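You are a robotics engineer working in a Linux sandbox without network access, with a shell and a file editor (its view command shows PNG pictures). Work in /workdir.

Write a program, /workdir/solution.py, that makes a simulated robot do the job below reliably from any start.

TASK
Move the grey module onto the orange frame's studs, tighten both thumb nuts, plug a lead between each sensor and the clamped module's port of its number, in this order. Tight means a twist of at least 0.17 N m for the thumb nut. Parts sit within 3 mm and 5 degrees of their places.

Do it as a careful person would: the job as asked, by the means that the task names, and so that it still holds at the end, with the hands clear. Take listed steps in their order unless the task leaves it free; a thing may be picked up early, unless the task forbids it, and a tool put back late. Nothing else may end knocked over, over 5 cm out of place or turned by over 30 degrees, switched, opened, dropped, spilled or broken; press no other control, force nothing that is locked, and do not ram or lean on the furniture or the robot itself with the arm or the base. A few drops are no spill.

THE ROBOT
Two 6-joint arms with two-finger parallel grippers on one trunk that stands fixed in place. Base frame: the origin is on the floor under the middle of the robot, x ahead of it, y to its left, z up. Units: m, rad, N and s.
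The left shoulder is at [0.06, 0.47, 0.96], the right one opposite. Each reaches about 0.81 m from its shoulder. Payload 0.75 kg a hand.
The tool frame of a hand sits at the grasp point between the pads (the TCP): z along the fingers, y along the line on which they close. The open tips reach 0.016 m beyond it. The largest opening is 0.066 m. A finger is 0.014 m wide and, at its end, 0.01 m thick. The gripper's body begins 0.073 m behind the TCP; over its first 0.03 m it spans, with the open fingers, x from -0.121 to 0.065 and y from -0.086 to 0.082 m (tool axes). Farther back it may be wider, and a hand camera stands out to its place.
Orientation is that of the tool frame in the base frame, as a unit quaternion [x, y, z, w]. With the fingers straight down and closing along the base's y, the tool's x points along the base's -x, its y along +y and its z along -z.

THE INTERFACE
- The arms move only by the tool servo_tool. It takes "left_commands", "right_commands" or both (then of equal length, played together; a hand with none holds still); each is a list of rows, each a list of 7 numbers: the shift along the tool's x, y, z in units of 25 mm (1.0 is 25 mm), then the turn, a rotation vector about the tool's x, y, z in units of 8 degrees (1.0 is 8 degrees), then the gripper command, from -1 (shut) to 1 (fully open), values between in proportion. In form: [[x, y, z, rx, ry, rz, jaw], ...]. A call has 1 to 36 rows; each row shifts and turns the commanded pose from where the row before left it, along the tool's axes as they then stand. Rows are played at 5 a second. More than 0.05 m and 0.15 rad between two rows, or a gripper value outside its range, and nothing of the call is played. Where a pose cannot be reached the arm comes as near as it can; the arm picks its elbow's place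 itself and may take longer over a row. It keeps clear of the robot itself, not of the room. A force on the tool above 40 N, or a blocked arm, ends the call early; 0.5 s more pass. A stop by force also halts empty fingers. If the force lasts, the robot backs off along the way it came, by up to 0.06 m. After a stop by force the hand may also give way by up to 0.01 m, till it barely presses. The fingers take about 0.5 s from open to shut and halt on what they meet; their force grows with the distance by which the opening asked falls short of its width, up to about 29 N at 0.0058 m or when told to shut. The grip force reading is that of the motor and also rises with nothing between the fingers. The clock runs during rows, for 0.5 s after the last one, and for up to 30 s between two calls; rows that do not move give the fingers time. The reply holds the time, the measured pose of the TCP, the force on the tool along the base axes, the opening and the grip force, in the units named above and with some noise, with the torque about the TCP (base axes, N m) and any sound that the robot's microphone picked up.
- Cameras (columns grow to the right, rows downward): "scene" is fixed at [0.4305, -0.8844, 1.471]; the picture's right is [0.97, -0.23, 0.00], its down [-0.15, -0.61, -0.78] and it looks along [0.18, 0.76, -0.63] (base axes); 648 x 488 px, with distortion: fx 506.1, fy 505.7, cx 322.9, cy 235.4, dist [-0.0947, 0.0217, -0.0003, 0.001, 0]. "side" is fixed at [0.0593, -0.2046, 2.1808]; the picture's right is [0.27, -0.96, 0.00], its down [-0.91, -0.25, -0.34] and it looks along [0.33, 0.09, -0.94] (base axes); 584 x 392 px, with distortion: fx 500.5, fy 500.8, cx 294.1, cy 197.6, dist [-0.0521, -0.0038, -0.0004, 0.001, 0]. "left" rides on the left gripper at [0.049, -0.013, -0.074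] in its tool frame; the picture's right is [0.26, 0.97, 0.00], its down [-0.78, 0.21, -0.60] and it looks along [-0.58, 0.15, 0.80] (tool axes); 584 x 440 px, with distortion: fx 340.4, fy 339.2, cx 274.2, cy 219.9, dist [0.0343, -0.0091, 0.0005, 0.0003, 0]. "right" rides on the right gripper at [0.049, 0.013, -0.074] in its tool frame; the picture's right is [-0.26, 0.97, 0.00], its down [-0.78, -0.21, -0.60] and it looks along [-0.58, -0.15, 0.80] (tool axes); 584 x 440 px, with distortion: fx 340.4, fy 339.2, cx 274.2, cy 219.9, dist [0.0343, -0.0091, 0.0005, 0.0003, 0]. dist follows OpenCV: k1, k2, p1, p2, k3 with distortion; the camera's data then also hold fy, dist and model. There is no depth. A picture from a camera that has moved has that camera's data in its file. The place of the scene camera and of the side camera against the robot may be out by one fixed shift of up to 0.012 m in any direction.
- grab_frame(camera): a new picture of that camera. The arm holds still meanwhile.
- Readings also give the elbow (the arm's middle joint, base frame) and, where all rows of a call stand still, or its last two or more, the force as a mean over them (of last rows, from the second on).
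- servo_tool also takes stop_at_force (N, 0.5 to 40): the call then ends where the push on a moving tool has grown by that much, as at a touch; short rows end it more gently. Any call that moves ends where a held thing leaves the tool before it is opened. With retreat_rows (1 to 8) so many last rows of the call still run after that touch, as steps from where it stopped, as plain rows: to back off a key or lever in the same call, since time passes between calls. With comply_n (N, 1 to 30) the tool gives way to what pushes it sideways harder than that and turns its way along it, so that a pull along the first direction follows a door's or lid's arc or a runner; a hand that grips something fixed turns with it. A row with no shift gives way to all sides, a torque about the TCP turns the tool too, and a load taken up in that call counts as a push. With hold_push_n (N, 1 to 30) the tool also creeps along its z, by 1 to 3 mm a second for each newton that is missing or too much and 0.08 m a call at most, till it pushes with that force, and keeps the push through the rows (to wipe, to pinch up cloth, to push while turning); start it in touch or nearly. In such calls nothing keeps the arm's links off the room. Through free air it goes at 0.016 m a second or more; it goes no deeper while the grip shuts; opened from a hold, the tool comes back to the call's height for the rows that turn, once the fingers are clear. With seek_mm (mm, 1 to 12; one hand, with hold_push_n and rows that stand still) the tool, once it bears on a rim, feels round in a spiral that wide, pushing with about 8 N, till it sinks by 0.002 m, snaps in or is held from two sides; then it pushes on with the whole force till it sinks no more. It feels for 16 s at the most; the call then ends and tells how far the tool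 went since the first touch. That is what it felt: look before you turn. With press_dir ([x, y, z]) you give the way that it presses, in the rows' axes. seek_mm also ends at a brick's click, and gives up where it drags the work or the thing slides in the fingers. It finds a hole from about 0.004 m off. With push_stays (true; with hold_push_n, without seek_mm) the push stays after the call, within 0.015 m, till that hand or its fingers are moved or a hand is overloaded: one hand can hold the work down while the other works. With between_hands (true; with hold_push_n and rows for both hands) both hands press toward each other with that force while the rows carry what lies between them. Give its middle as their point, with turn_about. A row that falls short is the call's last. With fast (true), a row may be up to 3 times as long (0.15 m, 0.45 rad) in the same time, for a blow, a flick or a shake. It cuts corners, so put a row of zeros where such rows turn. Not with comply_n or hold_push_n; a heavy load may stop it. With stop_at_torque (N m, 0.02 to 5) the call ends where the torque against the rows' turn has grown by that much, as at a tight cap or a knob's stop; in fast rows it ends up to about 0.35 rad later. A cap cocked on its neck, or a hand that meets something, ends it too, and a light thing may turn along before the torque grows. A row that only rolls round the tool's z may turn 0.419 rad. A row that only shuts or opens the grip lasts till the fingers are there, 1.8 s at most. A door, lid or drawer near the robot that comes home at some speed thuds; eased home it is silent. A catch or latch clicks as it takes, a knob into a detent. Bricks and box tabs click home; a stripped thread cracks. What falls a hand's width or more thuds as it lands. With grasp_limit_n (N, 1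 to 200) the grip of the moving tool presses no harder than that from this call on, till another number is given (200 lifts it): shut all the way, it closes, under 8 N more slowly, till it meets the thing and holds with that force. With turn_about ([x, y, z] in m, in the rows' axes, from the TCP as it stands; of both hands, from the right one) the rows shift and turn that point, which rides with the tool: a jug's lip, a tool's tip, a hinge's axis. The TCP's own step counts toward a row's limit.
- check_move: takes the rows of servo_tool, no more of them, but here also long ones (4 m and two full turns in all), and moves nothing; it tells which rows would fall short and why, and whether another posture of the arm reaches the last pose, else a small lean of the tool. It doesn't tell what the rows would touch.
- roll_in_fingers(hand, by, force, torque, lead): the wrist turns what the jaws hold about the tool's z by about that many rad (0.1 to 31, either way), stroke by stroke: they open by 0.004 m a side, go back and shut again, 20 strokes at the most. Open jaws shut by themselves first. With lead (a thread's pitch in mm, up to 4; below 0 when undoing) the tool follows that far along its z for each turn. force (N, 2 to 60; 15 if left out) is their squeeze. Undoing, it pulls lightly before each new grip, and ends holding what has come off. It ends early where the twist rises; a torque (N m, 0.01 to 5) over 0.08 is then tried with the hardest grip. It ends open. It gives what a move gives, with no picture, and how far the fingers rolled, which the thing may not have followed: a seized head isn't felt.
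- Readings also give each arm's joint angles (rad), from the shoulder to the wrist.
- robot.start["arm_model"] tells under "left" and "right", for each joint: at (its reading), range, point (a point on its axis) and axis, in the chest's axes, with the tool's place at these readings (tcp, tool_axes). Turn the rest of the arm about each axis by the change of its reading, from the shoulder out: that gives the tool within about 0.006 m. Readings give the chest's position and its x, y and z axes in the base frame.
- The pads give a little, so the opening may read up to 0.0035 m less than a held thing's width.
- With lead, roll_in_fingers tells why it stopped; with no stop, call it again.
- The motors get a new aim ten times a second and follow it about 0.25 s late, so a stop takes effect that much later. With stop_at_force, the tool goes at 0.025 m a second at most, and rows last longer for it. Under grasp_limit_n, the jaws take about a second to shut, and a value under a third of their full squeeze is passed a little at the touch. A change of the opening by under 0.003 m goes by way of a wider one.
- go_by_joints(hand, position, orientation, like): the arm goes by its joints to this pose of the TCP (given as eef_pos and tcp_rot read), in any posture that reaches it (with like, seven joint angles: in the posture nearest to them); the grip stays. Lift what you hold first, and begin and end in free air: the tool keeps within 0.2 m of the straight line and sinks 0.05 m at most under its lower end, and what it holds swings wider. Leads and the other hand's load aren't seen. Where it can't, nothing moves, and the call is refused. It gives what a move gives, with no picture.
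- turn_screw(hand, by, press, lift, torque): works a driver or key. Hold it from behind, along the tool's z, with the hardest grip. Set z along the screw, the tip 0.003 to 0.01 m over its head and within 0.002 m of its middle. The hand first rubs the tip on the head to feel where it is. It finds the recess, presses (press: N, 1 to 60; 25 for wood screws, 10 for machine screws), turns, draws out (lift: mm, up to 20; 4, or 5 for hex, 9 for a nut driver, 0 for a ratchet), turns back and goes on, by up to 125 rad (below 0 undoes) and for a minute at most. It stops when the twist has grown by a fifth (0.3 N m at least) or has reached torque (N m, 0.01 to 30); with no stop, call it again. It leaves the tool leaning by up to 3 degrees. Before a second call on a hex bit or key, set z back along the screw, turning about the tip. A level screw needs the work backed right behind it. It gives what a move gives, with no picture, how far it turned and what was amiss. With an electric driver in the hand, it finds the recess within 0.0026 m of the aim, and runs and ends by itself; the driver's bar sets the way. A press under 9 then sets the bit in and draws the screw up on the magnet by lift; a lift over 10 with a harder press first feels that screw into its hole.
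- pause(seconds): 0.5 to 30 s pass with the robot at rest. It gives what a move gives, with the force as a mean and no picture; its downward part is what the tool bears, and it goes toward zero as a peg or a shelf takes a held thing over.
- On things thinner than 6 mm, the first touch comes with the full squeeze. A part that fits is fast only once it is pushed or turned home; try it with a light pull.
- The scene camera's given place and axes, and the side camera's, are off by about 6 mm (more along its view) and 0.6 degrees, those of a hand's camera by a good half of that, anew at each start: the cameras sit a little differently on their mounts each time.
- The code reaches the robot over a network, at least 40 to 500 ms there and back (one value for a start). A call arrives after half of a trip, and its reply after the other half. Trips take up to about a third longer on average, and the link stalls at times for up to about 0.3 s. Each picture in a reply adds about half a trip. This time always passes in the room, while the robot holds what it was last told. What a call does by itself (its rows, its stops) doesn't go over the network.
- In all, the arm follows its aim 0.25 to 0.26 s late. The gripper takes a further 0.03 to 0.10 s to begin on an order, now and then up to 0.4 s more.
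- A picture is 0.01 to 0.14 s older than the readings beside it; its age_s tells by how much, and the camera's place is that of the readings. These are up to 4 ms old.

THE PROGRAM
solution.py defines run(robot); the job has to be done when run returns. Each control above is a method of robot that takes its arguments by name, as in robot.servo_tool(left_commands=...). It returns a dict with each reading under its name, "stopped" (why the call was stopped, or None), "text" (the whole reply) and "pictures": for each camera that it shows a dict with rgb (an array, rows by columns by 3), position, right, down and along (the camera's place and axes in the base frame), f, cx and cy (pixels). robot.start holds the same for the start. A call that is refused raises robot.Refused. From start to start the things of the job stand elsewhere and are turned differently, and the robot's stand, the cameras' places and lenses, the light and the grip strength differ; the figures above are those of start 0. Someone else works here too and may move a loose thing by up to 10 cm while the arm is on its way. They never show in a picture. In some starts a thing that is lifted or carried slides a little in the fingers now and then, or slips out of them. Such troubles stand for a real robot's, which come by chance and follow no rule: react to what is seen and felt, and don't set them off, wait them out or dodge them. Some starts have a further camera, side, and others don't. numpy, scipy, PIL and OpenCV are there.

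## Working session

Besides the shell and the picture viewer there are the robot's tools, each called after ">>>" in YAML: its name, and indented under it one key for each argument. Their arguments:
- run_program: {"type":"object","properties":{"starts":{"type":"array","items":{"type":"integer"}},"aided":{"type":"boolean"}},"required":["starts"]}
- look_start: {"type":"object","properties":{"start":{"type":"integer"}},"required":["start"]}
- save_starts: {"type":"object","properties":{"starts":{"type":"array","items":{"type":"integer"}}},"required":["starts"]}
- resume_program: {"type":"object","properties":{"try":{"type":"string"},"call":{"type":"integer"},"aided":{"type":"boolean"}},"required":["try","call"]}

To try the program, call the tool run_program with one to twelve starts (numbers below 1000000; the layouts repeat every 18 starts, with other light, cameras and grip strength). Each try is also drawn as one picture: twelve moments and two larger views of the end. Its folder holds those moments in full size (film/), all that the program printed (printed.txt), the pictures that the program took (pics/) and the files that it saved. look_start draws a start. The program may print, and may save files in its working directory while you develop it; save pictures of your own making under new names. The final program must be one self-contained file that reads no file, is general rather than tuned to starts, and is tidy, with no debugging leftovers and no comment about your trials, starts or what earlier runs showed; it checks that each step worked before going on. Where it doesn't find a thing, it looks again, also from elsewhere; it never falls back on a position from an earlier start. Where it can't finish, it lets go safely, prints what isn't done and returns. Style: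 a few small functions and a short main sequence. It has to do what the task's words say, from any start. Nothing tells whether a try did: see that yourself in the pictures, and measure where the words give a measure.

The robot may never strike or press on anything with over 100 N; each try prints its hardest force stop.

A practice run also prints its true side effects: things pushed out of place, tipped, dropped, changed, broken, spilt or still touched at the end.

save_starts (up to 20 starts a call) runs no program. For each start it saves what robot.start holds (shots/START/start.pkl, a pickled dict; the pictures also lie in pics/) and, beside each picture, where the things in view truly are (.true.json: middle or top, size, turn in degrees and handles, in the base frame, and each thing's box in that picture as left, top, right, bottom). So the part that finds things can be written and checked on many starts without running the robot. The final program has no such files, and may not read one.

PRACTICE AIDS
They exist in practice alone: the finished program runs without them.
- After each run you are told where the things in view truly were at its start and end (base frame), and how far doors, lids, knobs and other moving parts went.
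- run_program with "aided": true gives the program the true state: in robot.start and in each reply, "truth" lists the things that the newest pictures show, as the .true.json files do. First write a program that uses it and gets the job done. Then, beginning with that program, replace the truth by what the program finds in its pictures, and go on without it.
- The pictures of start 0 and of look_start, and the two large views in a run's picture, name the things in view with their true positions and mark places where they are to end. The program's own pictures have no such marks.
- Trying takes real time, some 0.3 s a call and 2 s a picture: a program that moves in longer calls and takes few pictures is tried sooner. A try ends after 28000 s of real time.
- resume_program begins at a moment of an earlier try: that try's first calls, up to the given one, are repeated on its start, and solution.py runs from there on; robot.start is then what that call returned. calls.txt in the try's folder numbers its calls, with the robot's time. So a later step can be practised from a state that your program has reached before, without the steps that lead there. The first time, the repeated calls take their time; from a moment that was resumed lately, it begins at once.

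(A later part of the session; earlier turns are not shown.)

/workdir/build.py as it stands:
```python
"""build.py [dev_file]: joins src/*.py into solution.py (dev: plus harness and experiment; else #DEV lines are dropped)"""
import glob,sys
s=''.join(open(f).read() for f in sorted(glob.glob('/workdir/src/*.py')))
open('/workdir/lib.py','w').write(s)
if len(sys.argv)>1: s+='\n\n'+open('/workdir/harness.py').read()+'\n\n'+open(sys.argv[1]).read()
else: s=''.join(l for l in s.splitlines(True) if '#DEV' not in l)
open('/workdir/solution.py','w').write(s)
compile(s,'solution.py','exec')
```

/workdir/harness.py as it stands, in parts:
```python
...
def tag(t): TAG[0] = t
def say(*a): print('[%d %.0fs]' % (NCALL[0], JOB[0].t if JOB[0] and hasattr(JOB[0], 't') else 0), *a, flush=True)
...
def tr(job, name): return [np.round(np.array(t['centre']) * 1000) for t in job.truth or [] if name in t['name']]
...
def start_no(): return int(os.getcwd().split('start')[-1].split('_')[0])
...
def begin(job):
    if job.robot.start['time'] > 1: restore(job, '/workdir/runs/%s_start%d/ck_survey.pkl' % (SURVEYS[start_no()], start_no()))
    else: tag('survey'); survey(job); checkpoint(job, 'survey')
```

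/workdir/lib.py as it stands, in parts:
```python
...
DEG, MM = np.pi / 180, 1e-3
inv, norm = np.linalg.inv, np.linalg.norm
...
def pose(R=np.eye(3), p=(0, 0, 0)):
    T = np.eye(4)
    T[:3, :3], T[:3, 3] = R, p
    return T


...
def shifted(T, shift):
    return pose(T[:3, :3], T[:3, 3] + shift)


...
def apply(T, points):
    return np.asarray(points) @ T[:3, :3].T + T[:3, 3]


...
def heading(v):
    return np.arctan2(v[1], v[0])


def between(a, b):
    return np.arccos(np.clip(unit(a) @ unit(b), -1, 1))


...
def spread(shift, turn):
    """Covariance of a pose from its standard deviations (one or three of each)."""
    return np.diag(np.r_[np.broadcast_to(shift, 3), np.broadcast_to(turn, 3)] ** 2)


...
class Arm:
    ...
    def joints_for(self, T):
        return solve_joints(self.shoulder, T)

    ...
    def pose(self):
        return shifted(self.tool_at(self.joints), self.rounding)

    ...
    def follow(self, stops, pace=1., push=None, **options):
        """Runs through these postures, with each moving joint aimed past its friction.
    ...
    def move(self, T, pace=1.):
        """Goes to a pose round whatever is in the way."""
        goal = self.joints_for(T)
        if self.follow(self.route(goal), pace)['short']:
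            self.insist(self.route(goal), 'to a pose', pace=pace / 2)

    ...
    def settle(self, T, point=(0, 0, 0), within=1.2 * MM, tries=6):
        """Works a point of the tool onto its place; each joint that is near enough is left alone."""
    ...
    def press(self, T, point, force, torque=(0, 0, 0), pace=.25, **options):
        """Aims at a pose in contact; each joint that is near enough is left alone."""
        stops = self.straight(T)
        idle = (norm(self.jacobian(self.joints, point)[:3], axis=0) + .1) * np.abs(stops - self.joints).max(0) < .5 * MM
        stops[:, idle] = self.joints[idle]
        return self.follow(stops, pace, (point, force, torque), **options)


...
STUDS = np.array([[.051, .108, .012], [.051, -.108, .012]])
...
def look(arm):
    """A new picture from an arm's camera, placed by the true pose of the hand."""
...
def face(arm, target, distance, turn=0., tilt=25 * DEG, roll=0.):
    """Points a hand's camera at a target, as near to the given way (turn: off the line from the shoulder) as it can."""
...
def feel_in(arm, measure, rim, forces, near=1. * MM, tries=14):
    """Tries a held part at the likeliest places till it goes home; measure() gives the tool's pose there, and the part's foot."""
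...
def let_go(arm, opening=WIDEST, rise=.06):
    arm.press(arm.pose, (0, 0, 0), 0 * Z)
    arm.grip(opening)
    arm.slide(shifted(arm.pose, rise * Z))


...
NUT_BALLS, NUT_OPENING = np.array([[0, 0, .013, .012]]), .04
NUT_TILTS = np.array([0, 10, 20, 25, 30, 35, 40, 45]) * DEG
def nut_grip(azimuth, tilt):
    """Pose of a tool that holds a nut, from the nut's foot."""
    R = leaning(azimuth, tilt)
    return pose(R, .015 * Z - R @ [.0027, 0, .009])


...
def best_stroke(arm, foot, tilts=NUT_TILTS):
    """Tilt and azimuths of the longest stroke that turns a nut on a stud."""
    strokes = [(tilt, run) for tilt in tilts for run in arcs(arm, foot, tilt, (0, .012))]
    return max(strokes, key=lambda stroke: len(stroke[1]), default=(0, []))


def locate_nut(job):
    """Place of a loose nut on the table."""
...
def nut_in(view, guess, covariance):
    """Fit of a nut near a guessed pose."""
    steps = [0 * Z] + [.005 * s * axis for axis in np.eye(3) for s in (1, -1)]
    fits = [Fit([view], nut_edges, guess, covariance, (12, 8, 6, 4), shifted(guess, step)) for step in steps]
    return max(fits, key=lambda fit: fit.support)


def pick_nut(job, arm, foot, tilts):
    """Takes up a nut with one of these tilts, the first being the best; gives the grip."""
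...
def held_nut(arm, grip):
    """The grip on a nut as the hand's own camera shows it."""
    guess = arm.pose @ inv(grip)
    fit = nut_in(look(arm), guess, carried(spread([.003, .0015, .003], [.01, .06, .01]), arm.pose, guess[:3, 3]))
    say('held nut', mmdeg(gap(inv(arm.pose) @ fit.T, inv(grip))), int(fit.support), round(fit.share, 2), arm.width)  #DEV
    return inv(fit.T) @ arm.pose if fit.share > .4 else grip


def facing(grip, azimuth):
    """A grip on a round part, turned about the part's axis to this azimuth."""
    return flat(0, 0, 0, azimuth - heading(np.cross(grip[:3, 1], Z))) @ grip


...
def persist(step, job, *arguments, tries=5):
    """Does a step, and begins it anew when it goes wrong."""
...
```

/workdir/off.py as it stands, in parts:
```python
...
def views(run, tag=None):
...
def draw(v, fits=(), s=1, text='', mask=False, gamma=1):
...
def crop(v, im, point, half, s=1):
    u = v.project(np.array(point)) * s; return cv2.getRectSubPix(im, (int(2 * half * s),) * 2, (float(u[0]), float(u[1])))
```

```bash
cd /workdir && ls runs | tail -20 && grep -v "^\[.*servo_tool" runs/024_start9/printed.txt | tail -90 | cut -c1-200; ls runs/024_start9
```

```text
009_start1
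009_start4
010_start4
011_start4
012_start4
013_start4
014_start4
015_start4
016_start4
017_start4
018_start4
019_start0
019_start13
019_start5
019_start9
020_start5
021_start9
022_start9
023_start9
024_start9
[48 185s] module at [472.18 306.57 739.74] miss [-123.6  310.5  -42.2   -0.1    0.3    1.9] [array([463., 308., 763.])]
mount_module: the module is no longer where it was
[60 217s] module at [471.61 388.34 738.57] miss [-124.2  392.3  -43.3   -0.5    0.2    1. ] [array([462., 389., 763.])]
[73 258s] anchor [ 0.1 -1.2 -1.3 -0.   0.  -0. ] 215
[73 258s] held [ 1.4  2.5 -3.7  4.4  0.1  0.6] 103 0.77
[78 266s] peck [0. 0.] at [-0.49  1.11] left 1.0
[86 288s] module at [595.37  -1.88 780.41] miss [-0.4  2.  -1.5 -0.2  0.1  0.1] [array([590.,   1., 805.])]
[91 307s] nut [535.48 234.49 737.93] [array([529., 237., 750.]), array([640., 264., 750.])]
[97 324s] nut seen [ 1.36 -0.46 -0.8 ] 53 0.87 tilt 29.999999999999996
[102 331s] held nut [-0.1 -1.4  0.9  0.1  1.8 -0. ] 38 0.95 0.0229
[102 331s] tilt 32.10090871038231 run [ -3.77 -83.77]
[104 337s] held nut [ 0.1 -0.2 -0.2  0.  -0.1 -0. ] 36 0.94 0.0229
[107 342s] hover [-0.54 -0.26 13.13]
[111 351s] 0 [-1.58  1.14  9.8 ]
[112 352s] 2 [-0.67  1.82  6.09]
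[113 353s] 4 [-0.41  1.82  5.8 ]
[114 354s] 4 [-0.46  1.91  5.78]
[115 354s] [array([601., 108., 803.]), array([640., 264., 750.])]
[117 372s] 0 turned 80 [-0.9   1.35  4.84] T [0.24, -0.14, 0.13] 0.0229 [array([601., 108., 803.]), array([640., 264., 750.])]
[121 375s]    open [array([601., 108., 803.]), array([640., 264., 750.])]
[127 390s]    seen [0.47 1.34 4.91] 50 [array([601., 108., 803.]), array([640., 264., 750.])]
[130 407s] 1 turned 161 [-1.01 -0.26  2.57] T [0.0, -0.12, 0.12] 0.0241 [array([601., 108., 803.]), array([640., 264., 750.])]
[141 442s] 2 turned 241 [-0.98  0.48  0.99] T [0.02, 0.02, 0.13] 0.0242 [array([601., 108., 802.]), array([640., 264., 750.])]
[149 472s] 3 turned 321 [-0.61 -0.97  1.56] T [-0.08, -0.09, 0.09] 0.0232 [array([601., 108., 802.]), array([640., 264., 750.])]
[154 485s]    seen [0.51 1.06 4.16] 50 [array([601., 108., 802.]), array([640., 264., 750.])]
[157 504s] 4 turned 401 [-0.8  -1.03  1.6 ] T [-0.05, -0.04, 0.13] 0.0238 [array([601., 108., 802.]), array([640., 264., 750.])]
[164 534s] 5 turned 481 [-0.62 -1.61  1.68] T [-0.1, 0.04, 0.16] 0.0236 [array([601., 108., 802.]), array([640., 264., 750.])]
[171 562s] 6 turned 562 [-0.9  -0.93  0.6 ] T [0.11, -0.08, 0.1] 0.0238 [array([601., 108., 801.]), array([640., 264., 750.])]
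[176 575s]    seen [0.42 1.15 3.46] 51 [array([601., 108., 801.]), array([640., 264., 750.])]
[179 596s] 7 turned 642 [-0.94 -1.14 -0.5 ] T [0.14, -0.06, 0.13] 0.0236 [array([601., 108., 801.]), array([640., 264., 750.])]
[189 628s] 8 turned 722 [-0.77 -1.86 -1.74] T [-0.01, -0.03, 0.08] 0.0239 [array([601., 108., 801.]), array([640., 264., 750.])]
[196 656s] 9 turned 803 [-0.53 -1.19 -3.84] T [0.06, -0.09, 0.15] 0.0235 [array([601., 108., 801.]), array([640., 264., 750.])]
[201 669s]    seen [0.55 1.12 3.29] 53 [array([601., 108., 801.]), array([640., 264., 750.])]
[204 690s] 10 turned 883 [-0.77 -1.39 -3.89] T [0.11, -0.14, 0.16] 0.0237 [array([601., 108., 801.]), array([640., 264., 750.])]
[211 719s] 11 turned 963 [-0.76 -1.66 -4.83] T [-0.03, -0.05, 0.17] 0.0235 [array([601., 108., 801.]), array([640., 264., 750.])]
[218 752s] 12 turned 1044 [-0.8  -2.04 -5.2 ] T [0.05, -0.04, 0.11] 0.0234 [array([601., 108., 801.]), array([640., 264., 750.])]
[223 765s]    seen [-0.22  0.78 -8.64] 24 [array([601., 108., 801.]), array([640., 264., 750.])]
[226 782s] 13 turned 1124 [-0.76 -1.56 -5.54] T [-0.04, 0.02, 0.16] 0.0234 [array([601., 108., 801.]), array([640., 264., 750.])]
[233 817s] 14 turned 1204 [-0.54 -2.15 -5.85] T [0.03, -0.06, 0.1] 0.0236 [array([601., 108., 801.]), array([640., 264., 750.])]
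[240 848s] 15 turned 1284 [-0.56 -2.39 -6.43] T [0.07, -0.03, 0.13] 0.0235 [array([601., 108., 801.]), array([640., 264., 750.])]
[245 860s]    seen [-0.08  0.46 -8.07] 22 [array([601., 108., 801.]), array([640., 264., 750.])]
[248 879s] 16 turned 1365 [-0.54 -3.34 -6.79] T [0.04, 0.03, 0.16] 0.0233 [array([601., 108., 801.]), array([640., 264., 750.])]
[255 916s] 17 turned 1445 [-0.67 -3.66 -6.71] T [0.03, -0.01, 0.19] 0.0233 [array([601., 108., 801.]), array([640., 264., 750.])]
[262 948s] 18 turned 1526 [-0.51 -3.96 -6.83] T [0.08, -0.06, 0.17] 0.0235 [array([601., 108., 801.]), array([640., 264., 750.])]
[267 961s]    seen [-0.01  0.44 -6.94] 23 [array([601., 108., 801.]), array([640., 264., 750.])]
[270 979s] 19 turned 1606 [-0.39 -4.44 -6.47] T [0.04, 0.03, 0.21] 0.0233 [array([601., 108., 801.]), array([640., 264., 750.])]
[277 1009s] 20 turned 1686 [-0.57 -3.49 -6.78] T [0.06, -0.04, 0.16] 0.0232 [array([601., 108., 801.]), array([640., 264., 750.])]
[284 1047s] 21 turned 1767 [-0.5  -4.1  -6.72] T [0.14, 0.17, 0.07] 0.0235 [array([601., 108., 801.]), array([640., 264., 750.])]
[289 1061s]    seen [-0.19  0.58 -6.8 ] 24 [array([601., 108., 802.]), array([640., 264., 750.])]
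[292 1082s] 22 turned 1847 [-0.55 -3.64 -6.91] T [-0.08, -0.11, 0.11] 0.0235 [array([601., 108., 801.]), array([640., 264., 750.])]
[299 1118s] 23 turned 1928 [-0.5  -5.23 -6.67] T [-0.06, -0.05, 0.18] 0.0234 [array([601., 108., 801.]), array([640., 264., 750.])]
[306 1156s] 24 turned 2008 [-0.38 -5.14 -6.78] T [-0.15, 0.06, 0.24] 0.0236 [array([601., 108., 801.]), array([640., 264., 750.])]
[311 1169s]    seen [ 0.13  0.56 -2.5 ] 24 [array([601., 108., 802.]), array([640., 264., 750.])]
[314 1196s] 25 turned 2088 [-0.22 -5.93 -6.7 ] T [0.07, 0.15, 0.12] 0.0237 [array([601., 108., 802.]), array([640., 264., 750.])]
[321 1236s] 26 turned 2168 [-0.62 -4.75 -6.8 ] T [-0.03, 0.05, 0.23] 0.0235 [array([601., 108., 802.]), array([640., 264., 750.])]
[328 1272s] 27 turned 2248 [-0.26 -4.91 -6.69] T [0.12, -0.09, 0.14] 0.0235 [array([601., 108., 802.]), array([640., 264., 750.])]
[333 1285s]    seen [-0.02  0.77 -3.19] 22 [array([601., 108., 802.]), array([640., 264., 750.])]
[336 1308s] 28 turned 2329 [-0.45 -4.23 -6.61] T [-0.1, -0.01, 0.17] 0.0236 [array([601., 108., 802.]), array([640., 264., 750.])]
[343 1344s] 29 turned 2409 [-0.31 -4.29 -6.82] T [0.08, -0.07, 0.21] 0.0236 [array([601., 108., 802.]), array([640., 264., 750.])]
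[350 1373s] 30 turned 2490 [-0.34 -4.02 -6.71] T [-0.09, -0.1, 0.12] 0.0235 [array([601., 108., 802.]), array([640., 264., 750.])]
[355 1386s]    seen [ 0.23 -0.47 -3.98] 20 [array([601., 108., 802.]), array([640., 264., 750.])]
[358 1409s] 31 turned 2570 [-0.66 -4.14 -6.54] T [0.09, 0.2, 0.08] 0.0234 [array([601., 108., 802.]), array([640., 264., 750.])]
[365 1445s] 32 turned 2650 [-0.63 -4.32 -6.64] T [0.1, -0.12, 0.15] 0.0236 [array([601., 108., 802.]), array([640., 264., 750.])]
[372 1477s] 33 turned 2731 [-0.72 -3.88 -6.62] T [0.09, 0.13, 0.13] 0.0235 [array([601., 108., 802.]), array([640., 264., 750.])]
[377 1490s]    seen [ 0.17 -0.45 -4.11] 21 [array([601., 108., 803.]), array([640., 264., 750.])]
[380 1512s] 34 turned 2811 [-0.53 -3.67 -6.79] T [-0.14, -0.07, 0.12] 0.0236 [array([601., 108., 802.]), array([640., 264., 750.])]
[387 1546s] 35 turned 2891 [-0.54 -3.41 -6.5 ] T [0.06, 0.05, 0.18] 0.0237 [array([601., 108., 802.]), array([640., 264., 750.])]
[394 1579s] 36 turned 2972 [-0.37 -4.04 -6.56] T [-0.1, 0.06, 0.17] 0.0234 [array([601., 108., 803.]), array([640., 264., 750.])]
[399 1592s]    seen [-0.11  0.8  -6.41] 20 [array([601., 108., 803.]), array([640., 264., 750.])]
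[402 1611s] 37 turned 3052 [-0.43 -3.47 -6.61] T [-0.02, 0.02, 0.18] 0.0232 [array([601., 108., 803.]), array([640., 264., 750.])]
[409 1646s] 38 turned 3132 [-0.65 -3.73 -6.72] T [0.04, -0.03, 0.16] 0.0234 [array([601., 108., 803.]), array([640., 264., 750.])]
[416 1680s] 39 turned 3212 [-0.44 -3.97 -6.61] T [0.03, 0.11, 0.16] 0.0236 [array([601., 108., 803.]), array([640., 264., 750.])]
[421 1693s]    seen [-0.03  0.52 -3.45] 21 [array([601., 108., 803.]), array([640., 264., 750.])]
[423 1696s] [array([601., 107., 803.]), array([640., 264., 750.])]
[427 1701s] cpu 55
calls.txt
film
film.png
log.pkl
pics
printed.txt
solution.py
```

```bash
cd /workdir && cat tools.py | head -60; cat > t14.py <<'E'
from off import *
V=views('024_start9')
for i,v in enumerate(V): print(i,v.e['tag'],v.e['hand'],v.e['n'],end=' | ')
F=V[-1].e['frame']; foot=apply(F,STUDS[0]*[1,1,0]+[0,0,.0043]); print(foot)
ims=[]
for v in V:
    if v.e['tag'] in('turn',) and v.e['hand']=='left' and v.e['n']<260:
        ims.append(crop(v,draw(v,s=2),foot+.008*Z,90,2))
for v in V:
    if v.e['hand']=='right' and v.e['tag'] in('turn','held'):
        ims.append(crop(v,draw(v,s=4),foot+.008*Z,45,4))
print(len(ims))
rows=[np.hstack((ims+[ims[0]*0]*4)[k:k+4]) for k in range(0,len(ims),4)]
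cv2.imwrite('v/a.png',np.vstack(rows))
E
python3 t14.py
```

```text
import cv2, numpy as np, json, pickle
def up(path, box=None, s=3, out='v/a.png'):
    im=cv2.imread(path)
    if box: im=im[box[1]:box[3],box[0]:box[2]]
    cv2.imwrite(out,cv2.resize(im,None,fx=s,fy=s,interpolation=cv2.INTER_CUBIC))
def sheet(paths,cols,out,s=1):
    ims=[cv2.imread(p) if isinstance(p,str) else p for p in paths]
    h=max(i.shape[0] for i in ims); w=max(i.shape[1] for i in ims)
    rows=(len(ims)+cols-1)//cols
    S=np.zeros((rows*h,cols*w,3),np.uint8)
    for k,i in enumerate(ims):
        S[k//cols*h:k//cols*h+i.shape[0],k%cols*w:k%cols*w+i.shape[1]]=i
    if s!=1: S=cv2.resize(S,None,fx=s,fy=s,interpolation=cv2.INTER_AREA if s<1 else cv2.INTER_CUBIC)
    cv2.imwrite(out,S)
def load(s): return pickle.load(open('shots/%d/start.pkl'%s,'rb'))
def KD(p): return np.array([[p['f'],0,p['cx']],[0,p['fy'],p['cy']],[0,0,1.]]),np.array(p['dist'],float)
def Rc(p): return np.array([p['right'],p['down'],p['along']]).T
def proj(p,X):
    K,D=KD(p); Xc=(np.asarray(X,float).reshape(-1,3)-p['position'])@Rc(p)
    return cv2.projectPoints(Xc,np.zeros(3),np.zeros(3),K,D)[0].reshape(-1,2)
def topview(p,z,x0=0.15,x1=0.85,y0=-0.55,y1=0.55,res=0.001):
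    xs=np.arange(x1,x0,-res); ys=np.arange(y1,y0,-res)
    X,Y=np.meshgrid(xs,ys,indexing='ij')
    uv=proj(p,np.stack([X,Y,np.full_like(X,z)],-1)).reshape(X.shape+(2,)).astype(np.float32)
    return cv2.remap(p['rgb'],uv[...,0],uv[...,1],cv2.INTER_LINEAR)
def truth(s):
    import glob
    T={}
    for f in glob.glob('shots/%d/pics/*.true.json'%s):
        for t in json.load(open(f))['things']: T[(t['name'],tuple(t['centre']))]=t
    return list(T.values())
def pics(run): return [e for e in pickle.load(open('runs/%s/log.pkl'%run,'rb')) if e['kind']=='pic']
def lab(im,t):
    im=np.ascontiguousarray(im[...,::-1]); cv2.putText(im,str(t),(5,22),0,0.7,(0,255,255),2); return im
0 module left 46 | 1 module left 48 | 2 module left 55 | 3 module left 58 | 4 module left 60 | 5 module left 65 | 6 module right 72 | 7 module right 73 | 8 module left 84 | 9 module left 86 | 10 nut left 89 | 11 nut left 91 | 12 nut left 97 | 13 held left 102 | 14 held left 104 | 15 held left 108 | 16 held right 110 | 17 held right 115 | 18 turn right 118 | 19 turn right 121 | 20 turn left 127 | 21 turn right 131 | 22 turn right 142 | 23 turn left 154 | 24 turn left 176 | 25 turn left 201 | 26 turn left 223 | 27 turn left 245 | 28 turn left 267 | 29 turn left 289 | 30 turn left 311 | 31 turn left 333 | 32 turn left 355 | 33 turn left 377 | 34 turn left 399 | 35 turn left 421 | 36 turn right 423 | 37 turn right 427 | [0.61 0.1  0.78]
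14
```

View /workdir/v/a.png

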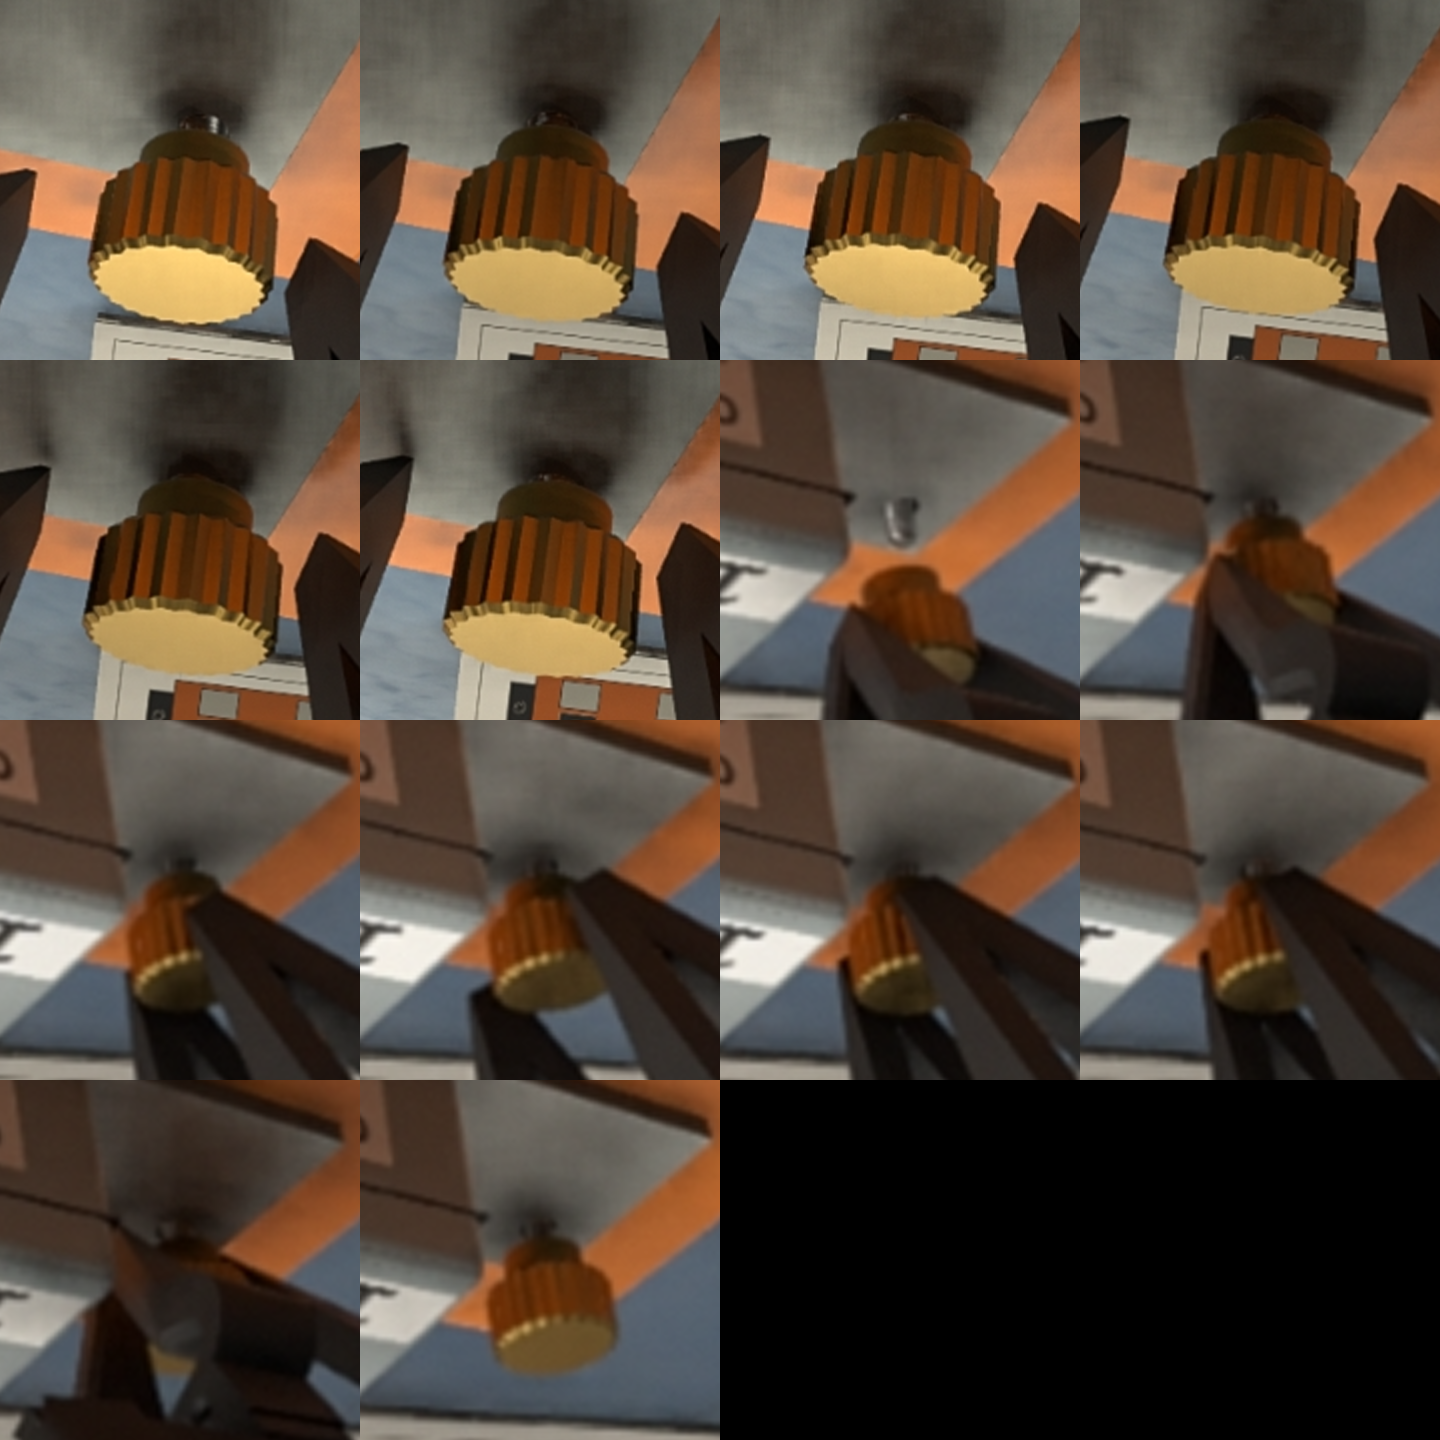

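```bash
cd /workdir
cat > e10.py <<'E'
def swing(arm, grip, foot, a, b, **options):
    azimuths = np.linspace(a, b, 2 + int(abs(b - a) / .13))[1:]
    return arm.follow([arm.joints_for(shifted(facing(grip, a), foot)) for a in azimuths], 1.6, **options)
def experiment(job):
    begin(job); tag('module'); persist(mount_module, job); F = job.room.frame; S = start_no()
    arm = job.left; tag('nut'); foot = apply(F, STUDS[0] * [1, 1, 0] + [0, 0, .0043])
    p = locate_nut(job); say('nut', p * 1000, tr(job, 'nut'))
    tilts = sorted(NUT_TILTS, key=lambda t: -len(best_stroke(arm, foot, [t])[1]))
    grip = pick_nut(job, arm, p, tilts); tag('held'); grip = held_nut(arm, grip)
    tilt = between(grip[:3, 2], -Z); _, run = best_stroke(arm, foot, [tilt]); say('tilt', tilt / DEG, 'run', run[[0, -1]] / DEG)
    arm.move(shifted(facing(grip, run[0]), foot + .035 * Z), .6)
    seen = [grip]
    def measure():
        seen[0] = facing(held_nut(arm, grip), run[0])
        return shifted(seen[0], foot + .0058 * Z), inv(seen[0])[:3, 3]
    feel_in(arm, measure, .0042, (0, 2, 4), .7 * MM)
    grip = seen[0]; P = inv(grip)[:3, 3]
    now = lambda: (apply(arm.pose, P) - foot) * 1000
    twist = lambda r: round(float(r[arm.hand + '_wrist_torque'][2] + np.cross(arm.pose[:3, :3] @ -P, r[arm.hand + '_force'])[2]), 2)
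    az = lambda: heading(np.cross(arm.pose[:3, 1], Z))
    say('on', now(), tr(job, 'nut')); tag('turn'); h = .0055
    r = swing(arm, grip, foot + h * Z, run[0], run[-1], push=(P, -2 * Z, 0 * Z)); turned = run[0] - run[-1]
    say('first', now(), twist(r), tr(job, 'nut')); arm.press(arm.pose, P, 0 * Z)
    tilt, run = best_stroke(arm, foot, [tilt]); grip = nut_grip(0, tilt); P = inv(grip)[:3, 3]
    def back():
        arm.grip(NUT_OPENING); a = run[0] - ((run[0] - az() + .3) % (2 * np.pi) - .3)
        swing(arm, grip, foot + h * Z, a, run[0]); e = now()
        arm.settle(shifted(facing(grip, run[0]), foot + h * Z), P, 2.5 * MM, 3)
        fit = nut_in(look(arm), pose(p=foot + h * Z), spread([.0015, .0015, .003], .01)); say('   back', e, now(), 'seen', (fit.T[:3, 3] - foot) * 1000, int(fit.support), tr(job, 'nut')[:2])
    while turned < 4.2 * 2 * np.pi:
        h = .0058 - turned / 2 / np.pi * MM; back(); arm.grip(0., grasp_limit_n=8); end = max(run[-1], run[0] - (4.25 * 2 * np.pi - turned))
        r = swing(arm, grip, foot + h * Z, run[0], end); turned += run[0] - end
        say('turned', round(turned / DEG), now(), 'T', twist(r), arm.width, r[arm.hand + '_gripper_force'])
    h = .0008
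    if S in (4, 9):
        for n in range(14):
            back(); arm.grip(0., grasp_limit_n=200)
            r = swing(arm, grip, foot + h * Z, run[0], run[-1], stop_at_torque=.2); turned += (run[0] - az() + .3) % (2 * np.pi) - .3
            say('TURNED', round(turned / DEG), now(), 'T', twist(r), arm.width, r['stopped'])
            if r['stopped']: break
    else:
        hits = 0
        for n in range(8):
            back(); arm.grip(0., grasp_limit_n=200 if S == 5 else 10); out = []
            steps = np.arange(run[0], run[-1], -20 * DEG)
            for a, b in zip(steps, steps[1:]):
                r = swing(arm, grip, foot + h * Z, a, b); turned += a - b; out.append(twist(r)); hits += abs(out[-1]) > .3
                if hits > 8: break
            say('TURNED', round(turned / DEG), now(), 'T', out, arm.width)
            if hits > 8 or turned > 9 * 2 * np.pi: break
    back(); let_go(arm, NUT_OPENING); face(arm.other, foot + .01 * Z, .2, tilt=60 * DEG)
E
python3 build.py e10.py
```

```text
(no output)
```

>>> run_program:
  starts: [4,5,9,10]
  aided: true

```text
start 4: the program ran to its end; ended at 480 s after 157 calls; force stops 0; side effects: none; picture: runs/025_start4/film.png
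truly, at the start (base frame, m): small electronic module middle [0.314, 0.247, 0.763], turned -90.0 degrees; thumb nut middle [0.444, 0.385, 0.75], turned -88.0 degrees; thumb nut middle [0.54, 0.29, 0.75], turned -38.0 degrees; sensor lead middle [0.287, -0.363, 0.748]; lead plug middle [0.303, -0.273, 0.749], turned -22.0 degrees; lead plug middle [0.333, -0.285, 0.747], turned -37.0 degrees; sensor lead middle [0.42, -0.387, 0.743]; lead plug middle [0.396, -0.298, 0.747], turned 3.0 degrees; lead plug middle [0.437, -0.292, 0.747], turned 3.0 degrees; sensor lead middle [0.5, -0.366, 0.743]; lead plug middle [0.471, -0.275, 0.747], turned -178.0 degrees; lead plug middle [0.51, -0.271, 0.747], turned -175.0 degrees; sensor lead middle [0.574, -0.28, 0.743]; lead plug middle [0.61, -0.192, 0.747], turned 142.0 degrees; lead plug middle [0.643, -0.214, 0.747], turned 145.0 degrees
truly, at the end (base frame, m): small electronic module middle [0.489, 0.0, 0.805], turned -90.0 degrees; thumb nut middle [0.501, 0.108, 0.797], turned 25.0 degrees; thumb nut middle [0.54, 0.29, 0.75], turned -38.0 degrees; sensor lead middle [0.287, -0.363, 0.748]; lead plug middle [0.303, -0.273, 0.749], turned -22.0 degrees; lead plug middle [0.333, -0.285, 0.747], turned -37.0 degrees; sensor lead middle [0.42, -0.387, 0.743]; lead plug middle [0.396, -0.298, 0.747], turned 3.0 degrees; lead plug middle [0.437, -0.292, 0.747], turned 3.0 degrees; sensor lead middle [0.5, -0.366, 0.743]; lead plug middle [0.471, -0.275, 0.747], turned -178.0 degrees; lead plug middle [0.51, -0.271, 0.747], turned -175.0 degrees; sensor lead middle [0.574, -0.28, 0.743]; lead plug middle [0.61, -0.192, 0.747], turned 142.0 degrees; lead plug middle [0.643, -0.214, 0.747], turned 145.0 degrees; leaflet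 middle [0.784, 0.156, 0.873], turned -82.0 degrees
0.3] [array([314., 247., 763.])]
[62 218s] anchor [-0.3 -0.7 -0.6 -0.1 -0.   0. ] 182
[62 218s] held [ 0.1 -0.8  0.   0.2 -0.2  0.2] 87 0.8
[70 228s] peck [0. 0.] at [-0.73  0.76] left 0.2
[78 247s] module at [493.08  -1.79 783.38] miss [-0.6 -0.1  0.2 -0.4 -0.1  0. ] [array([489.,   0., 805.])]
[83 260s] nut [446.35 383.67 739.17] [array([444., 385., 750.]), array([540., 290., 750.])]
[88 269s] nut seen [-0.16  0.85  0.9 ] 49 0.89 tilt 0.0
[93 274s] held nut [-1.1  0.6  1.   0.   1.9  0. ] 29 0.94 0.0227
[93 274s] tilt 1.9389652664808186 run [ 125.71 -204.29]
[96 286s] held nut [ 0.2 -0.2 -0.1  0.   1.1 -0. ] 29 0.99 0.0227
[102 293s] peck [0. 0.] at [-1.35  0.49] left -0.2
[102 293s] on [-1.35  0.49  5.58] [array([501., 108., 803.]), array([540., 290., 750.])]
[104 304s] first [-1.1  -0.26  4.57] 0.15 [array([501., 108., 802.]), array([540., 290., 750.])]
[109 317s]    back [ 0.91 -1.02  5.75] [ 0.91 -1.02  5.75] seen [-0.33 -0.72  6.67] 53 [array([501., 108., 802.]), array([540., 290., 750.])]
[112 330s] turned 660 [ 1.11 -0.7   4.61] T 0.11 0.0235 9.4
[116 342s]    back [-1.92  1.24  3.77] [-1.92  1.24  3.77] seen [ 0.04 -0.59  5.86] 51 [array([501., 108., 801.]), array([540., 290., 750.])]
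[119 355s] turned 990 [-1.46  0.36  3.02] T 0.12 0.0235 9.2
[123 367s]    back [2.25 0.04 3.22] [2.25 0.04 3.22] seen [-0.3  -0.85  4.74] 51 [array([501., 108., 800.]), array([540., 290., 750.])]
[126 380s] turned 1320 [ 0.4  -0.32  2.37] T 0.1 0.0234 9.8
[131 393s]    back [-2.05  1.88  4.99] [0.33 0.09 3.  ] seen [-0.15 -0.65  4.14] 52 [array([501., 108., 799.]), array([540., 290., 750.])]
[133 403s] turned 1530 [-0.    0.45  1.9 ] T 0.06 0.0234 9.3
[136 411s]    back [-0.4  -1.23  0.2 ] [-0.4  -1.23  0.2 ] seen [-0.49 -0.73  3.06] 52 [array([501., 108., 799.]), array([540., 290., 750.])]
[139 426s] TURNED 1860 [ 0.72 -0.48 -0.59] T 0.1 0.0228 None
[144 439s]    back [-1.03  2.41  1.14] [0.86 1.29 0.95] seen [-0.04 -0.65  2.22] 52 [array([501., 108., 798.]), array([540., 290., 750.])]
[147 455s] servo_tool {'stop_at_torque': 0.2} | stopped in row 10 (left hand): the torque grew by the amount asked; the commanded pose is now the measured one
[147 455s] TURNED 2188 [-0.69  0.14  0.08] T -0.24 0.0232 stopped in row 10 (left hand): the torque grew by the amount asked; the commanded pose is now the measured one
[152 468s]    back [ 5.09 -3.58 15.74] [-1.02  1.61  1.43] seen [ 0.51 -0.06  1.88] 54 [array([501., 108., 797.]), array([540., 290., 750.])]
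[157 479s] cpu 33

start 5: the program ran to its end; ended at 556 s after 245 calls; force stops 5, the hardest at 61 N; side effects: none; picture: runs/025_start5/film.png
truly, at the start (base frame, m): small electronic module middle [0.343, 0.288, 0.763], turned -74.0 degrees; thumb nut middle [0.572, 0.215, 0.75], turned -80.0 degrees; thumb nut middle [0.447, 0.29, 0.75], turned -2.0 degrees; sensor lead middle [0.278, -0.387, 0.743]; lead plug middle [0.259, -0.294, 0.747], turned 176.0 degrees; lead plug middle [0.299, -0.294, 0.747], turned 178.0 degrees; sensor lead middle [0.356, -0.376, 0.743]; lead plug middle [0.347, -0.281, 0.747], turned 169.0 degrees; lead plug middle [0.387, -0.286, 0.747], turned 172.0 degrees; sensor lead middle [0.446, -0.394, 0.745]; lead plug middle [0.428, -0.3, 0.747], turned -2.0 degrees; lead plug middle [0.468, -0.304, 0.748], turned -53.0 degrees; sensor lead middle [0.499, -0.379, 0.747]; lead plug middle [0.512, -0.287, 0.747], turned -21.0 degrees; lead plug middle [0.548, -0.296, 0.747], turned -20.0 degrees
truly, at the end (base frame, m): small electronic module middle [0.44, -0.05, 0.805], turned -90.0 degrees; thumb nut middle [0.572, 0.215, 0.75], turned -80.0 degrees; thumb nut middle [0.451, 0.058, 0.797], turned 101.0 degrees; sensor lead middle [0.278, -0.387, 0.743]; lead plug middle [0.259, -0.294, 0.747], turned 176.0 degrees; lead plug middle [0.299, -0.294, 0.747], turned 178.0 degrees; sensor lead middle [0.356, -0.376, 0.743]; lead plug middle [0.347, -0.281, 0.747], turned 169.0 degrees; lead plug middle [0.387, -0.286, 0.747], turned 172.0 degrees; sensor lead middle [0.446, -0.394, 0.745]; lead plug middle [0.428, -0.3, 0.747], turned -2.0 degrees; lead plug middle [0.468, -0.304, 0.748], turned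 -53.0 degrees; sensor lead middle [0.499, -0.379, 0.747]; lead plug middle [0.512, -0.287, 0.747], turned -21.0 degrees; lead plug middle [0.548, -0.296, 0.747], turned -20.0 degrees; leaflet middle [0.796, 0.141, 0.873], turned -74.0 degrees
40 N (the readings are from after the stop); the commanded pose is now the measured one
[159 413s] TURNED 1850 [-1.42  0.86  0.32] T [0.16, 0.1, 0.09, 0.07, 0.11, 0.08, 0.14, 0.07, 0.07, -0.11, 0.09, 0.03, 0.15, 0.15, 0.16, 0.1] 0.0233
[164 425s]    back [10.76 -8.61 21.84] [ 0.46  1.43 -0.15] seen [-0.76  0.17  1.76] 48 [array([572., 215., 750.]), array([451.,  58., 798.])]
[181 445s] TURNED 2170 [-0.29  0.65  1.52] T [0.16, 0.13, 0.07, 0.12, 0.08, 0.08, 0.12, 0.12, 0.09, 0.08, 0.07, 0.08, 0.08, 0.11, 0.12, 0.32] 0.0231
[183 452s] servo_tool {} | stopped in row 24 (left hand): the force on the tool passed its limit at 61 N (the readings are from after the stop); the commanded pose is now the measured one
[186 458s]    back [-0.83 31.46 10.79] [0.7  0.34 1.46] seen [-0.58  0.48  1.08] 49 [array([572., 215., 750.]), array([451.,  58., 797.])]
[201 477s] servo_tool {} | stopped in row 3 (left hand): the held thing left the tool; the commanded pose is now the measured one
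[203 480s] TURNED 2490 [-17.71  -7.99   2.04] T [0.11, 0.14, 0.36, 0.35, 0.25, 0.27, 0.17, 0.22, 0.31, 0.16, 0.34, 0.25, 0.3, -0.06, 0.23, 0.35] 0.0
[210 498s]    back [38.88 16.96 13.88] [31.82 19.76  9.87] seen [-0.3   0.78  1.73] 22 [array([572., 215., 750.]), array([451.,  58., 797.])]
[217 508s] servo_tool {} | stopped in row 4 (left hand): the arm was blocked (hand on something outside); the commanded pose is now the measured one
[220 512s] servo_tool {} | stopped in row 3 (left hand): the force on the tool passed its limit at 40 N (the readings are from after the stop); the commanded pose is now the measured one
[224 518s] servo_tool {} | stopped in row 3 (left hand): the force on the tool passed its limit at 56 N (the readings are from after the stop); the commanded pose is now the measured one
[226 522s] servo_tool {} | stopped in row 3 (left hand): the force on the tool passed its limit at 40 N (the readings are from after the stop); the commanded pose is now the measured one
[227 524s] TURNED 2810 [11.19  1.55 13.33] T [0.12, 0.12, 0.11, 0.08, 0.09, -0.07, 0.19, 0.27, -0.12, 0.15, 0.35, 0.4, 0.02, 0.17, -0.09, 0.09] 0.0003
[232 536s]    back [-7.09 -5.14  4.15] [-0.26 -0.76  1.86] seen [-0.42  0.31  1.15] 47 [array([572., 215., 750.]), array([451.,  58., 797.])]
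[235 540s] TURNED 2850 [-1.47  0.1  -0.04] T [0.26, 0.38] 0.0236
[239 543s]    back [-1.49 -0.94  2.65] [0.26 0.37 1.65] seen [-0.39  0.5   1.26] 47 [array([572., 215., 750.]), array([451.,  58., 797.])]
[245 556s] cpu 35

start 9: the program ran to its end; ended at 842 s after 253 calls; force stops 0; side effects: none; picture: runs/025_start9/film.png
truly, at the start (base frame, m): small electronic module middle [0.463, 0.308, 0.763], turned -88.0 degrees; thumb nut middle [0.529, 0.237, 0.75], turned -65.0 degrees; thumb nut middle [0.64, 0.264, 0.75], turned 108.0 degrees; sensor lead middle [0.434, -0.359, 0.743]; lead plug middle [0.406, -0.268, 0.747], turned -179.0 degrees; lead plug middle [0.446, -0.264, 0.747], turned -176.0 degrees; sensor lead middle [0.491, -0.326, 0.743]; lead plug middle [0.484, -0.231, 0.747], turned 168.0 degrees; lead plug middle [0.524, -0.237, 0.747], turned 171.0 degrees; sensor lead middle [0.569, -0.333, 0.743]; lead plug middle [0.562, -0.238, 0.747], turned 168.0 degrees; lead plug middle [0.602, -0.244, 0.747], turned 171.0 degrees; sensor lead middle [0.663, -0.322, 0.743]; lead plug middle [0.661, -0.227, 0.747], turned 165.0 degrees; lead plug middle [0.7, -0.235, 0.747], turned 168.0 degrees
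truly, at the end (base frame, m): small electronic module middle [0.59, -0.001, 0.805], turned -90.0 degrees; thumb nut middle [0.601, 0.108, 0.797], turned -116.0 degrees; thumb nut middle [0.64, 0.264, 0.75], turned 108.0 degrees; sensor lead middle [0.434, -0.359, 0.743]; lead plug middle [0.406, -0.268, 0.747], turned -179.0 degrees; lead plug middle [0.446, -0.264, 0.747], turned -176.0 degrees; sensor lead middle [0.491, -0.326, 0.743]; lead plug middle [0.484, -0.231, 0.747], turned 168.0 degrees; lead plug middle [0.524, -0.237, 0.747], turned 171.0 degrees; sensor lead middle [0.569, -0.333, 0.743]; lead plug middle [0.562, -0.238, 0.747], turned 168.0 degrees; lead plug middle [0.602, -0.244, 0.747], turned 171.0 degrees; sensor lead middle [0.663, -0.322, 0.743]; lead plug middle [0.661, -0.227, 0.747], turned 165.0 degrees; lead plug middle [0.7, -0.235, 0.747], turned 168.0 degrees; leaflet middle [0.843, 0.324, 0.873], turned -81.0 degrees
1., 108., 799.]), array([640., 264., 750.])]
[190 623s] turned 1360 [-0.69 -0.2   1.66] T 0.23 0.0243 9.1
[193 632s]    back [0.51 0.18 2.56] [0.51 0.18 2.56] seen [0.02 0.63 2.43] 54 [array([601., 108., 799.]), array([640., 264., 750.])]
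[195 642s] turned 1445 [-0.65 -1.36  3.41] T 0.14 0.0234 8.4
[198 650s]    back [-1.26  0.8   1.33] [-1.26  0.8   1.33] seen [0.3  0.81 2.02] 57 [array([601., 108., 799.]), array([640., 264., 750.])]
[200 660s] turned 1530 [-0.83 -0.72  1.2 ] T 0.18 0.0238 5.2
[203 668s]    back [-0.58  0.45  1.73] [-0.58  0.45  1.73] seen [0.16 0.62 1.92] 57 [array([601., 108., 799.]), array([640., 264., 750.])]
[205 682s] TURNED 1615 [-0.6   0.49  1.02] T 0.19 0.0233 None
[208 691s]    back [0.38 0.67 1.79] [0.38 0.67 1.79] seen [0.32 0.76 1.52] 56 [array([601., 108., 798.]), array([640., 264., 750.])]
[210 704s] TURNED 1700 [-0.47 -0.63  1.29] T 0.19 0.0231 None
[214 713s]    back [0.96 0.73 3.59] [0.71 0.85 1.08] seen [0.29 0.66 2.32] 54 [array([601., 108., 798.]), array([640., 264., 750.])]
[216 722s] TURNED 1785 [-0.63 -0.14 -1.07] T 0.19 0.023 None
[219 731s]    back [0.34 1.01 2.45] [0.34 1.01 2.45] seen [0.78 0.92 0.74] 53 [array([601., 108., 798.]), array([640., 264., 750.])]
[221 741s] TURNED 1870 [-0.32 -0.59  1.91] T 0.16 0.0233 None
[224 750s]    back [0.09 0.71 1.3 ] [0.09 0.71 1.3 ] seen [-0.32  0.74  1.4 ] 54 [array([601., 108., 798.]), array([640., 264., 750.])]
[226 760s] TURNED 1955 [-0.58 -0.27  0.66] T 0.2 0.0233 None
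[229 768s]    back [-1.43  0.23  0.99] [-1.43  0.23  0.99] seen [0.13 0.54 0.88] 56 [array([601., 108., 797.]), array([640., 264., 750.])]
[231 780s] TURNED 2040 [-0.71  1.32  0.16] T 0.2 0.0237 None
[234 788s]    back [ 0.57 -0.    3.04] [ 0.57 -0.    3.04] seen [0.41 0.64 0.61] 51 [array([601., 108., 797.]), array([640., 264., 750.])]
[236 798s] TURNED 2125 [-0.77 -1.03  2.36] T 0.24 0.0231 None
[239 807s]    back [0.47 0.88 0.32] [0.47 0.88 0.32] seen [-0.16  0.82  0.72] 53 [array([601., 108., 797.]), array([640., 264., 750.])]
[241 814s] servo_tool {'stop_at_torque': 0.2} | stopped in row 17 (left hand): the torque grew by the amount asked; the commanded pose is now the measured one
[241 814s] TURNED 2165 [0.03 0.41 0.02] T -0.4 0.0232 stopped in row 17 (left hand): the torque grew by the amount asked; the commanded pose is now the measured one
[247 823s]    back [ 4.58 -3.69 19.37] [ 2.96 -2.05  9.61] seen [0.4  0.69 0.21] 58 [array([601., 108., 797.]), array([640., 264., 750.])]
[253 842s] cpu 39

start 10: the program ran to its end; ended at 630 s after 286 calls; force stops 4, the hardest at 44 N; side effects: none; picture: runs/025_start10/film.png
truly, at the start (base frame, m): small electronic module middle [0.379, 0.298, 0.763], turned -107.0 degrees; thumb nut middle [0.603, 0.24, 0.75], turned 53.0 degrees; thumb nut middle [0.499, 0.225, 0.75], turned 74.0 degrees; sensor lead middle [0.326, -0.344, 0.743]; lead plug middle [0.291, -0.256, 0.747], turned 10.0 degrees; lead plug middle [0.331, -0.249, 0.747], turned 10.0 degrees; sensor lead middle [0.385, -0.373, 0.743]; lead plug middle [0.369, -0.279, 0.747], turned 177.0 degrees; lead plug middle [0.409, -0.282, 0.747], turned 176.0 degrees; sensor lead middle [0.454, -0.33, 0.743]; lead plug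 middle [0.447, -0.235, 0.747], turned 166.0 degrees; lead plug middle [0.487, -0.241, 0.747], turned 170.0 degrees; sensor lead middle [0.609, -0.297, 0.743]; lead plug middle [0.561, -0.215, 0.747], turned -166.0 degrees; lead plug middle [0.599, -0.202, 0.747], turned -163.0 degrees; wiring chart middle [0.751, -0.277, 0.873], turned -85.0 degrees
truly, at the end (base frame, m): small electronic module middle [0.49, 0.0, 0.805], turned -90.0 degrees; thumb nut middle [0.603, 0.24, 0.75], turned 53.0 degrees; thumb nut middle [0.501, 0.108, 0.797], turned -175.0 degrees; sensor lead middle [0.326, -0.344, 0.743]; lead plug middle [0.291, -0.256, 0.747], turned 10.0 degrees; lead plug middle [0.331, -0.249, 0.747], turned 10.0 degrees; sensor lead middle [0.385, -0.373, 0.743]; lead plug middle [0.369, -0.279, 0.747], turned 177.0 degrees; lead plug middle [0.409, -0.282, 0.747], turned 176.0 degrees; sensor lead middle [0.454, -0.33, 0.743]; lead plug middle [0.447, -0.235, 0.747], turned 166.0 degrees; lead plug middle [0.487, -0.241, 0.747], turned 170.0 degrees; sensor lead middle [0.609, -0.297, 0.743]; lead plug middle [0.561, -0.215, 0.747], turned -166.0 degrees; lead plug middle [0.599, -0.202, 0.747], turned -163.0 degrees; leaflet middle [0.84, 0.272, 0.873], turned -70.0 degrees
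.])]
[163 427s] TURNED 1850 [ 0.28 -0.14  1.49] T [0.11, 0.11, 0.09, 0.06, 0.11, 0.06, 0.06, 0.1, 0.11, 0.11, 0.08, 0.08, 0.13, 0.12, 0.08, 0.1] 0.0235
[170 440s]    back [-0.15 -1.96  4.91] [0.58 0.19 1.57] seen [-0.33  0.15  1.02] 49 [array([603., 240., 750.]), array([501., 108., 798.])]
[187 462s] TURNED 2170 [-0.31  0.3   0.58] T [0.16, 0.15, 0.09, 0.1, 0.08, 0.08, 0.08, 0.11, 0.12, 0.1, 0.12, 0.09, 0.11, 0.14, 0.15, 0.13] 0.0243
[192 474s]    back [0.3  4.09 0.53] [-0.8  -0.25  0.96] seen [0.05 0.34 0.76] 52 [array([603., 240., 750.]), array([501., 108., 797.])]
[209 496s] TURNED 2490 [-0.84  0.23  1.29] T [0.1, 0.23, 0.14, 0.11, 0.19, 0.15, 0.18, 0.22, 0.11, 0.14, 0.19, 0.13, 0.18, 0.25, 0.16, 0.23] 0.0242
[214 508s]    back [-0.99  2.35  1.3 ] [ 0.78 -0.06  0.87] seen [-0.02 -0.13  1.33] 54 [array([603., 240., 750.]), array([501., 108., 797.])]
[231 532s] TURNED 2810 [-5.93  1.81 -3.6 ] T [0.16, 0.17, 0.15, 0.13, 0.3, 0.01, 0.09, 0.16, 0.09, 0.19, 0.04, 0.2, 0.19, 0.13, 0.19, 0.18] 0.0235
[236 544s]    back [ 6.93 -2.4   6.51] [ 0.27  0.34 -1.13] seen [ 0.   -0.05  0.7 ] 47 [array([603., 240., 750.]), array([501., 108., 797.])]
[252 567s] servo_tool {} | stopped in row 3 (left hand): the force on the tool passed its limit at 40 N (the readings are from after the stop); the commanded pose is now the measured one
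[253 568s] TURNED 3130 [-18.33  -7.57  -3.15] T [0.13, 0.18, 0.0, 0.16, 0.12, 0.15, 0.2, 0.07, 0.08, 0.17, 0.09, 0.02, 0.17, 0.32, -0.06, 0.26] 0.0001
[260 582s]    back [23.14  6.79 20.51] [14.58  5.03 13.36] seen [0.02 0.21 0.98] 41 [array([603., 240., 750.]), array([501., 108., 797.])]
[264 589s] servo_tool {} | stopped in row 3 (left hand): the force on the tool passed its limit at 40 N (the readings are from after the stop); the commanded pose is now the measured one
[270 596s] servo_tool {} | stopped in row 2 (left hand): the force on the tool passed its limit at 44 N (the readings are from after the stop); the commanded pose is now the measured one
[276 605s] servo_tool {} | stopped in row 3 (left hand): the force on the tool passed its limit at 40 N (the readings are from after the stop); the commanded pose is now the measured one
[277 606s] TURNED 3450 [ 3.95 -3.35 15.34] T [0.18, 0.24, -0.07, 0.05, 0.1, 0.17, 0.26, 0.29, -0.09, 0.04, 0.15, 0.13, 0.2, 0.26, -0.1, 0.08] 0.0001
[281 619s]    back [-0.09  0.92  1.14] [-0.09  0.92  1.14] seen [ 0.08 -0.2   0.82] 52 [array([603., 240., 750.]), array([501., 108., 797.])]
[286 630s] cpu 37
```

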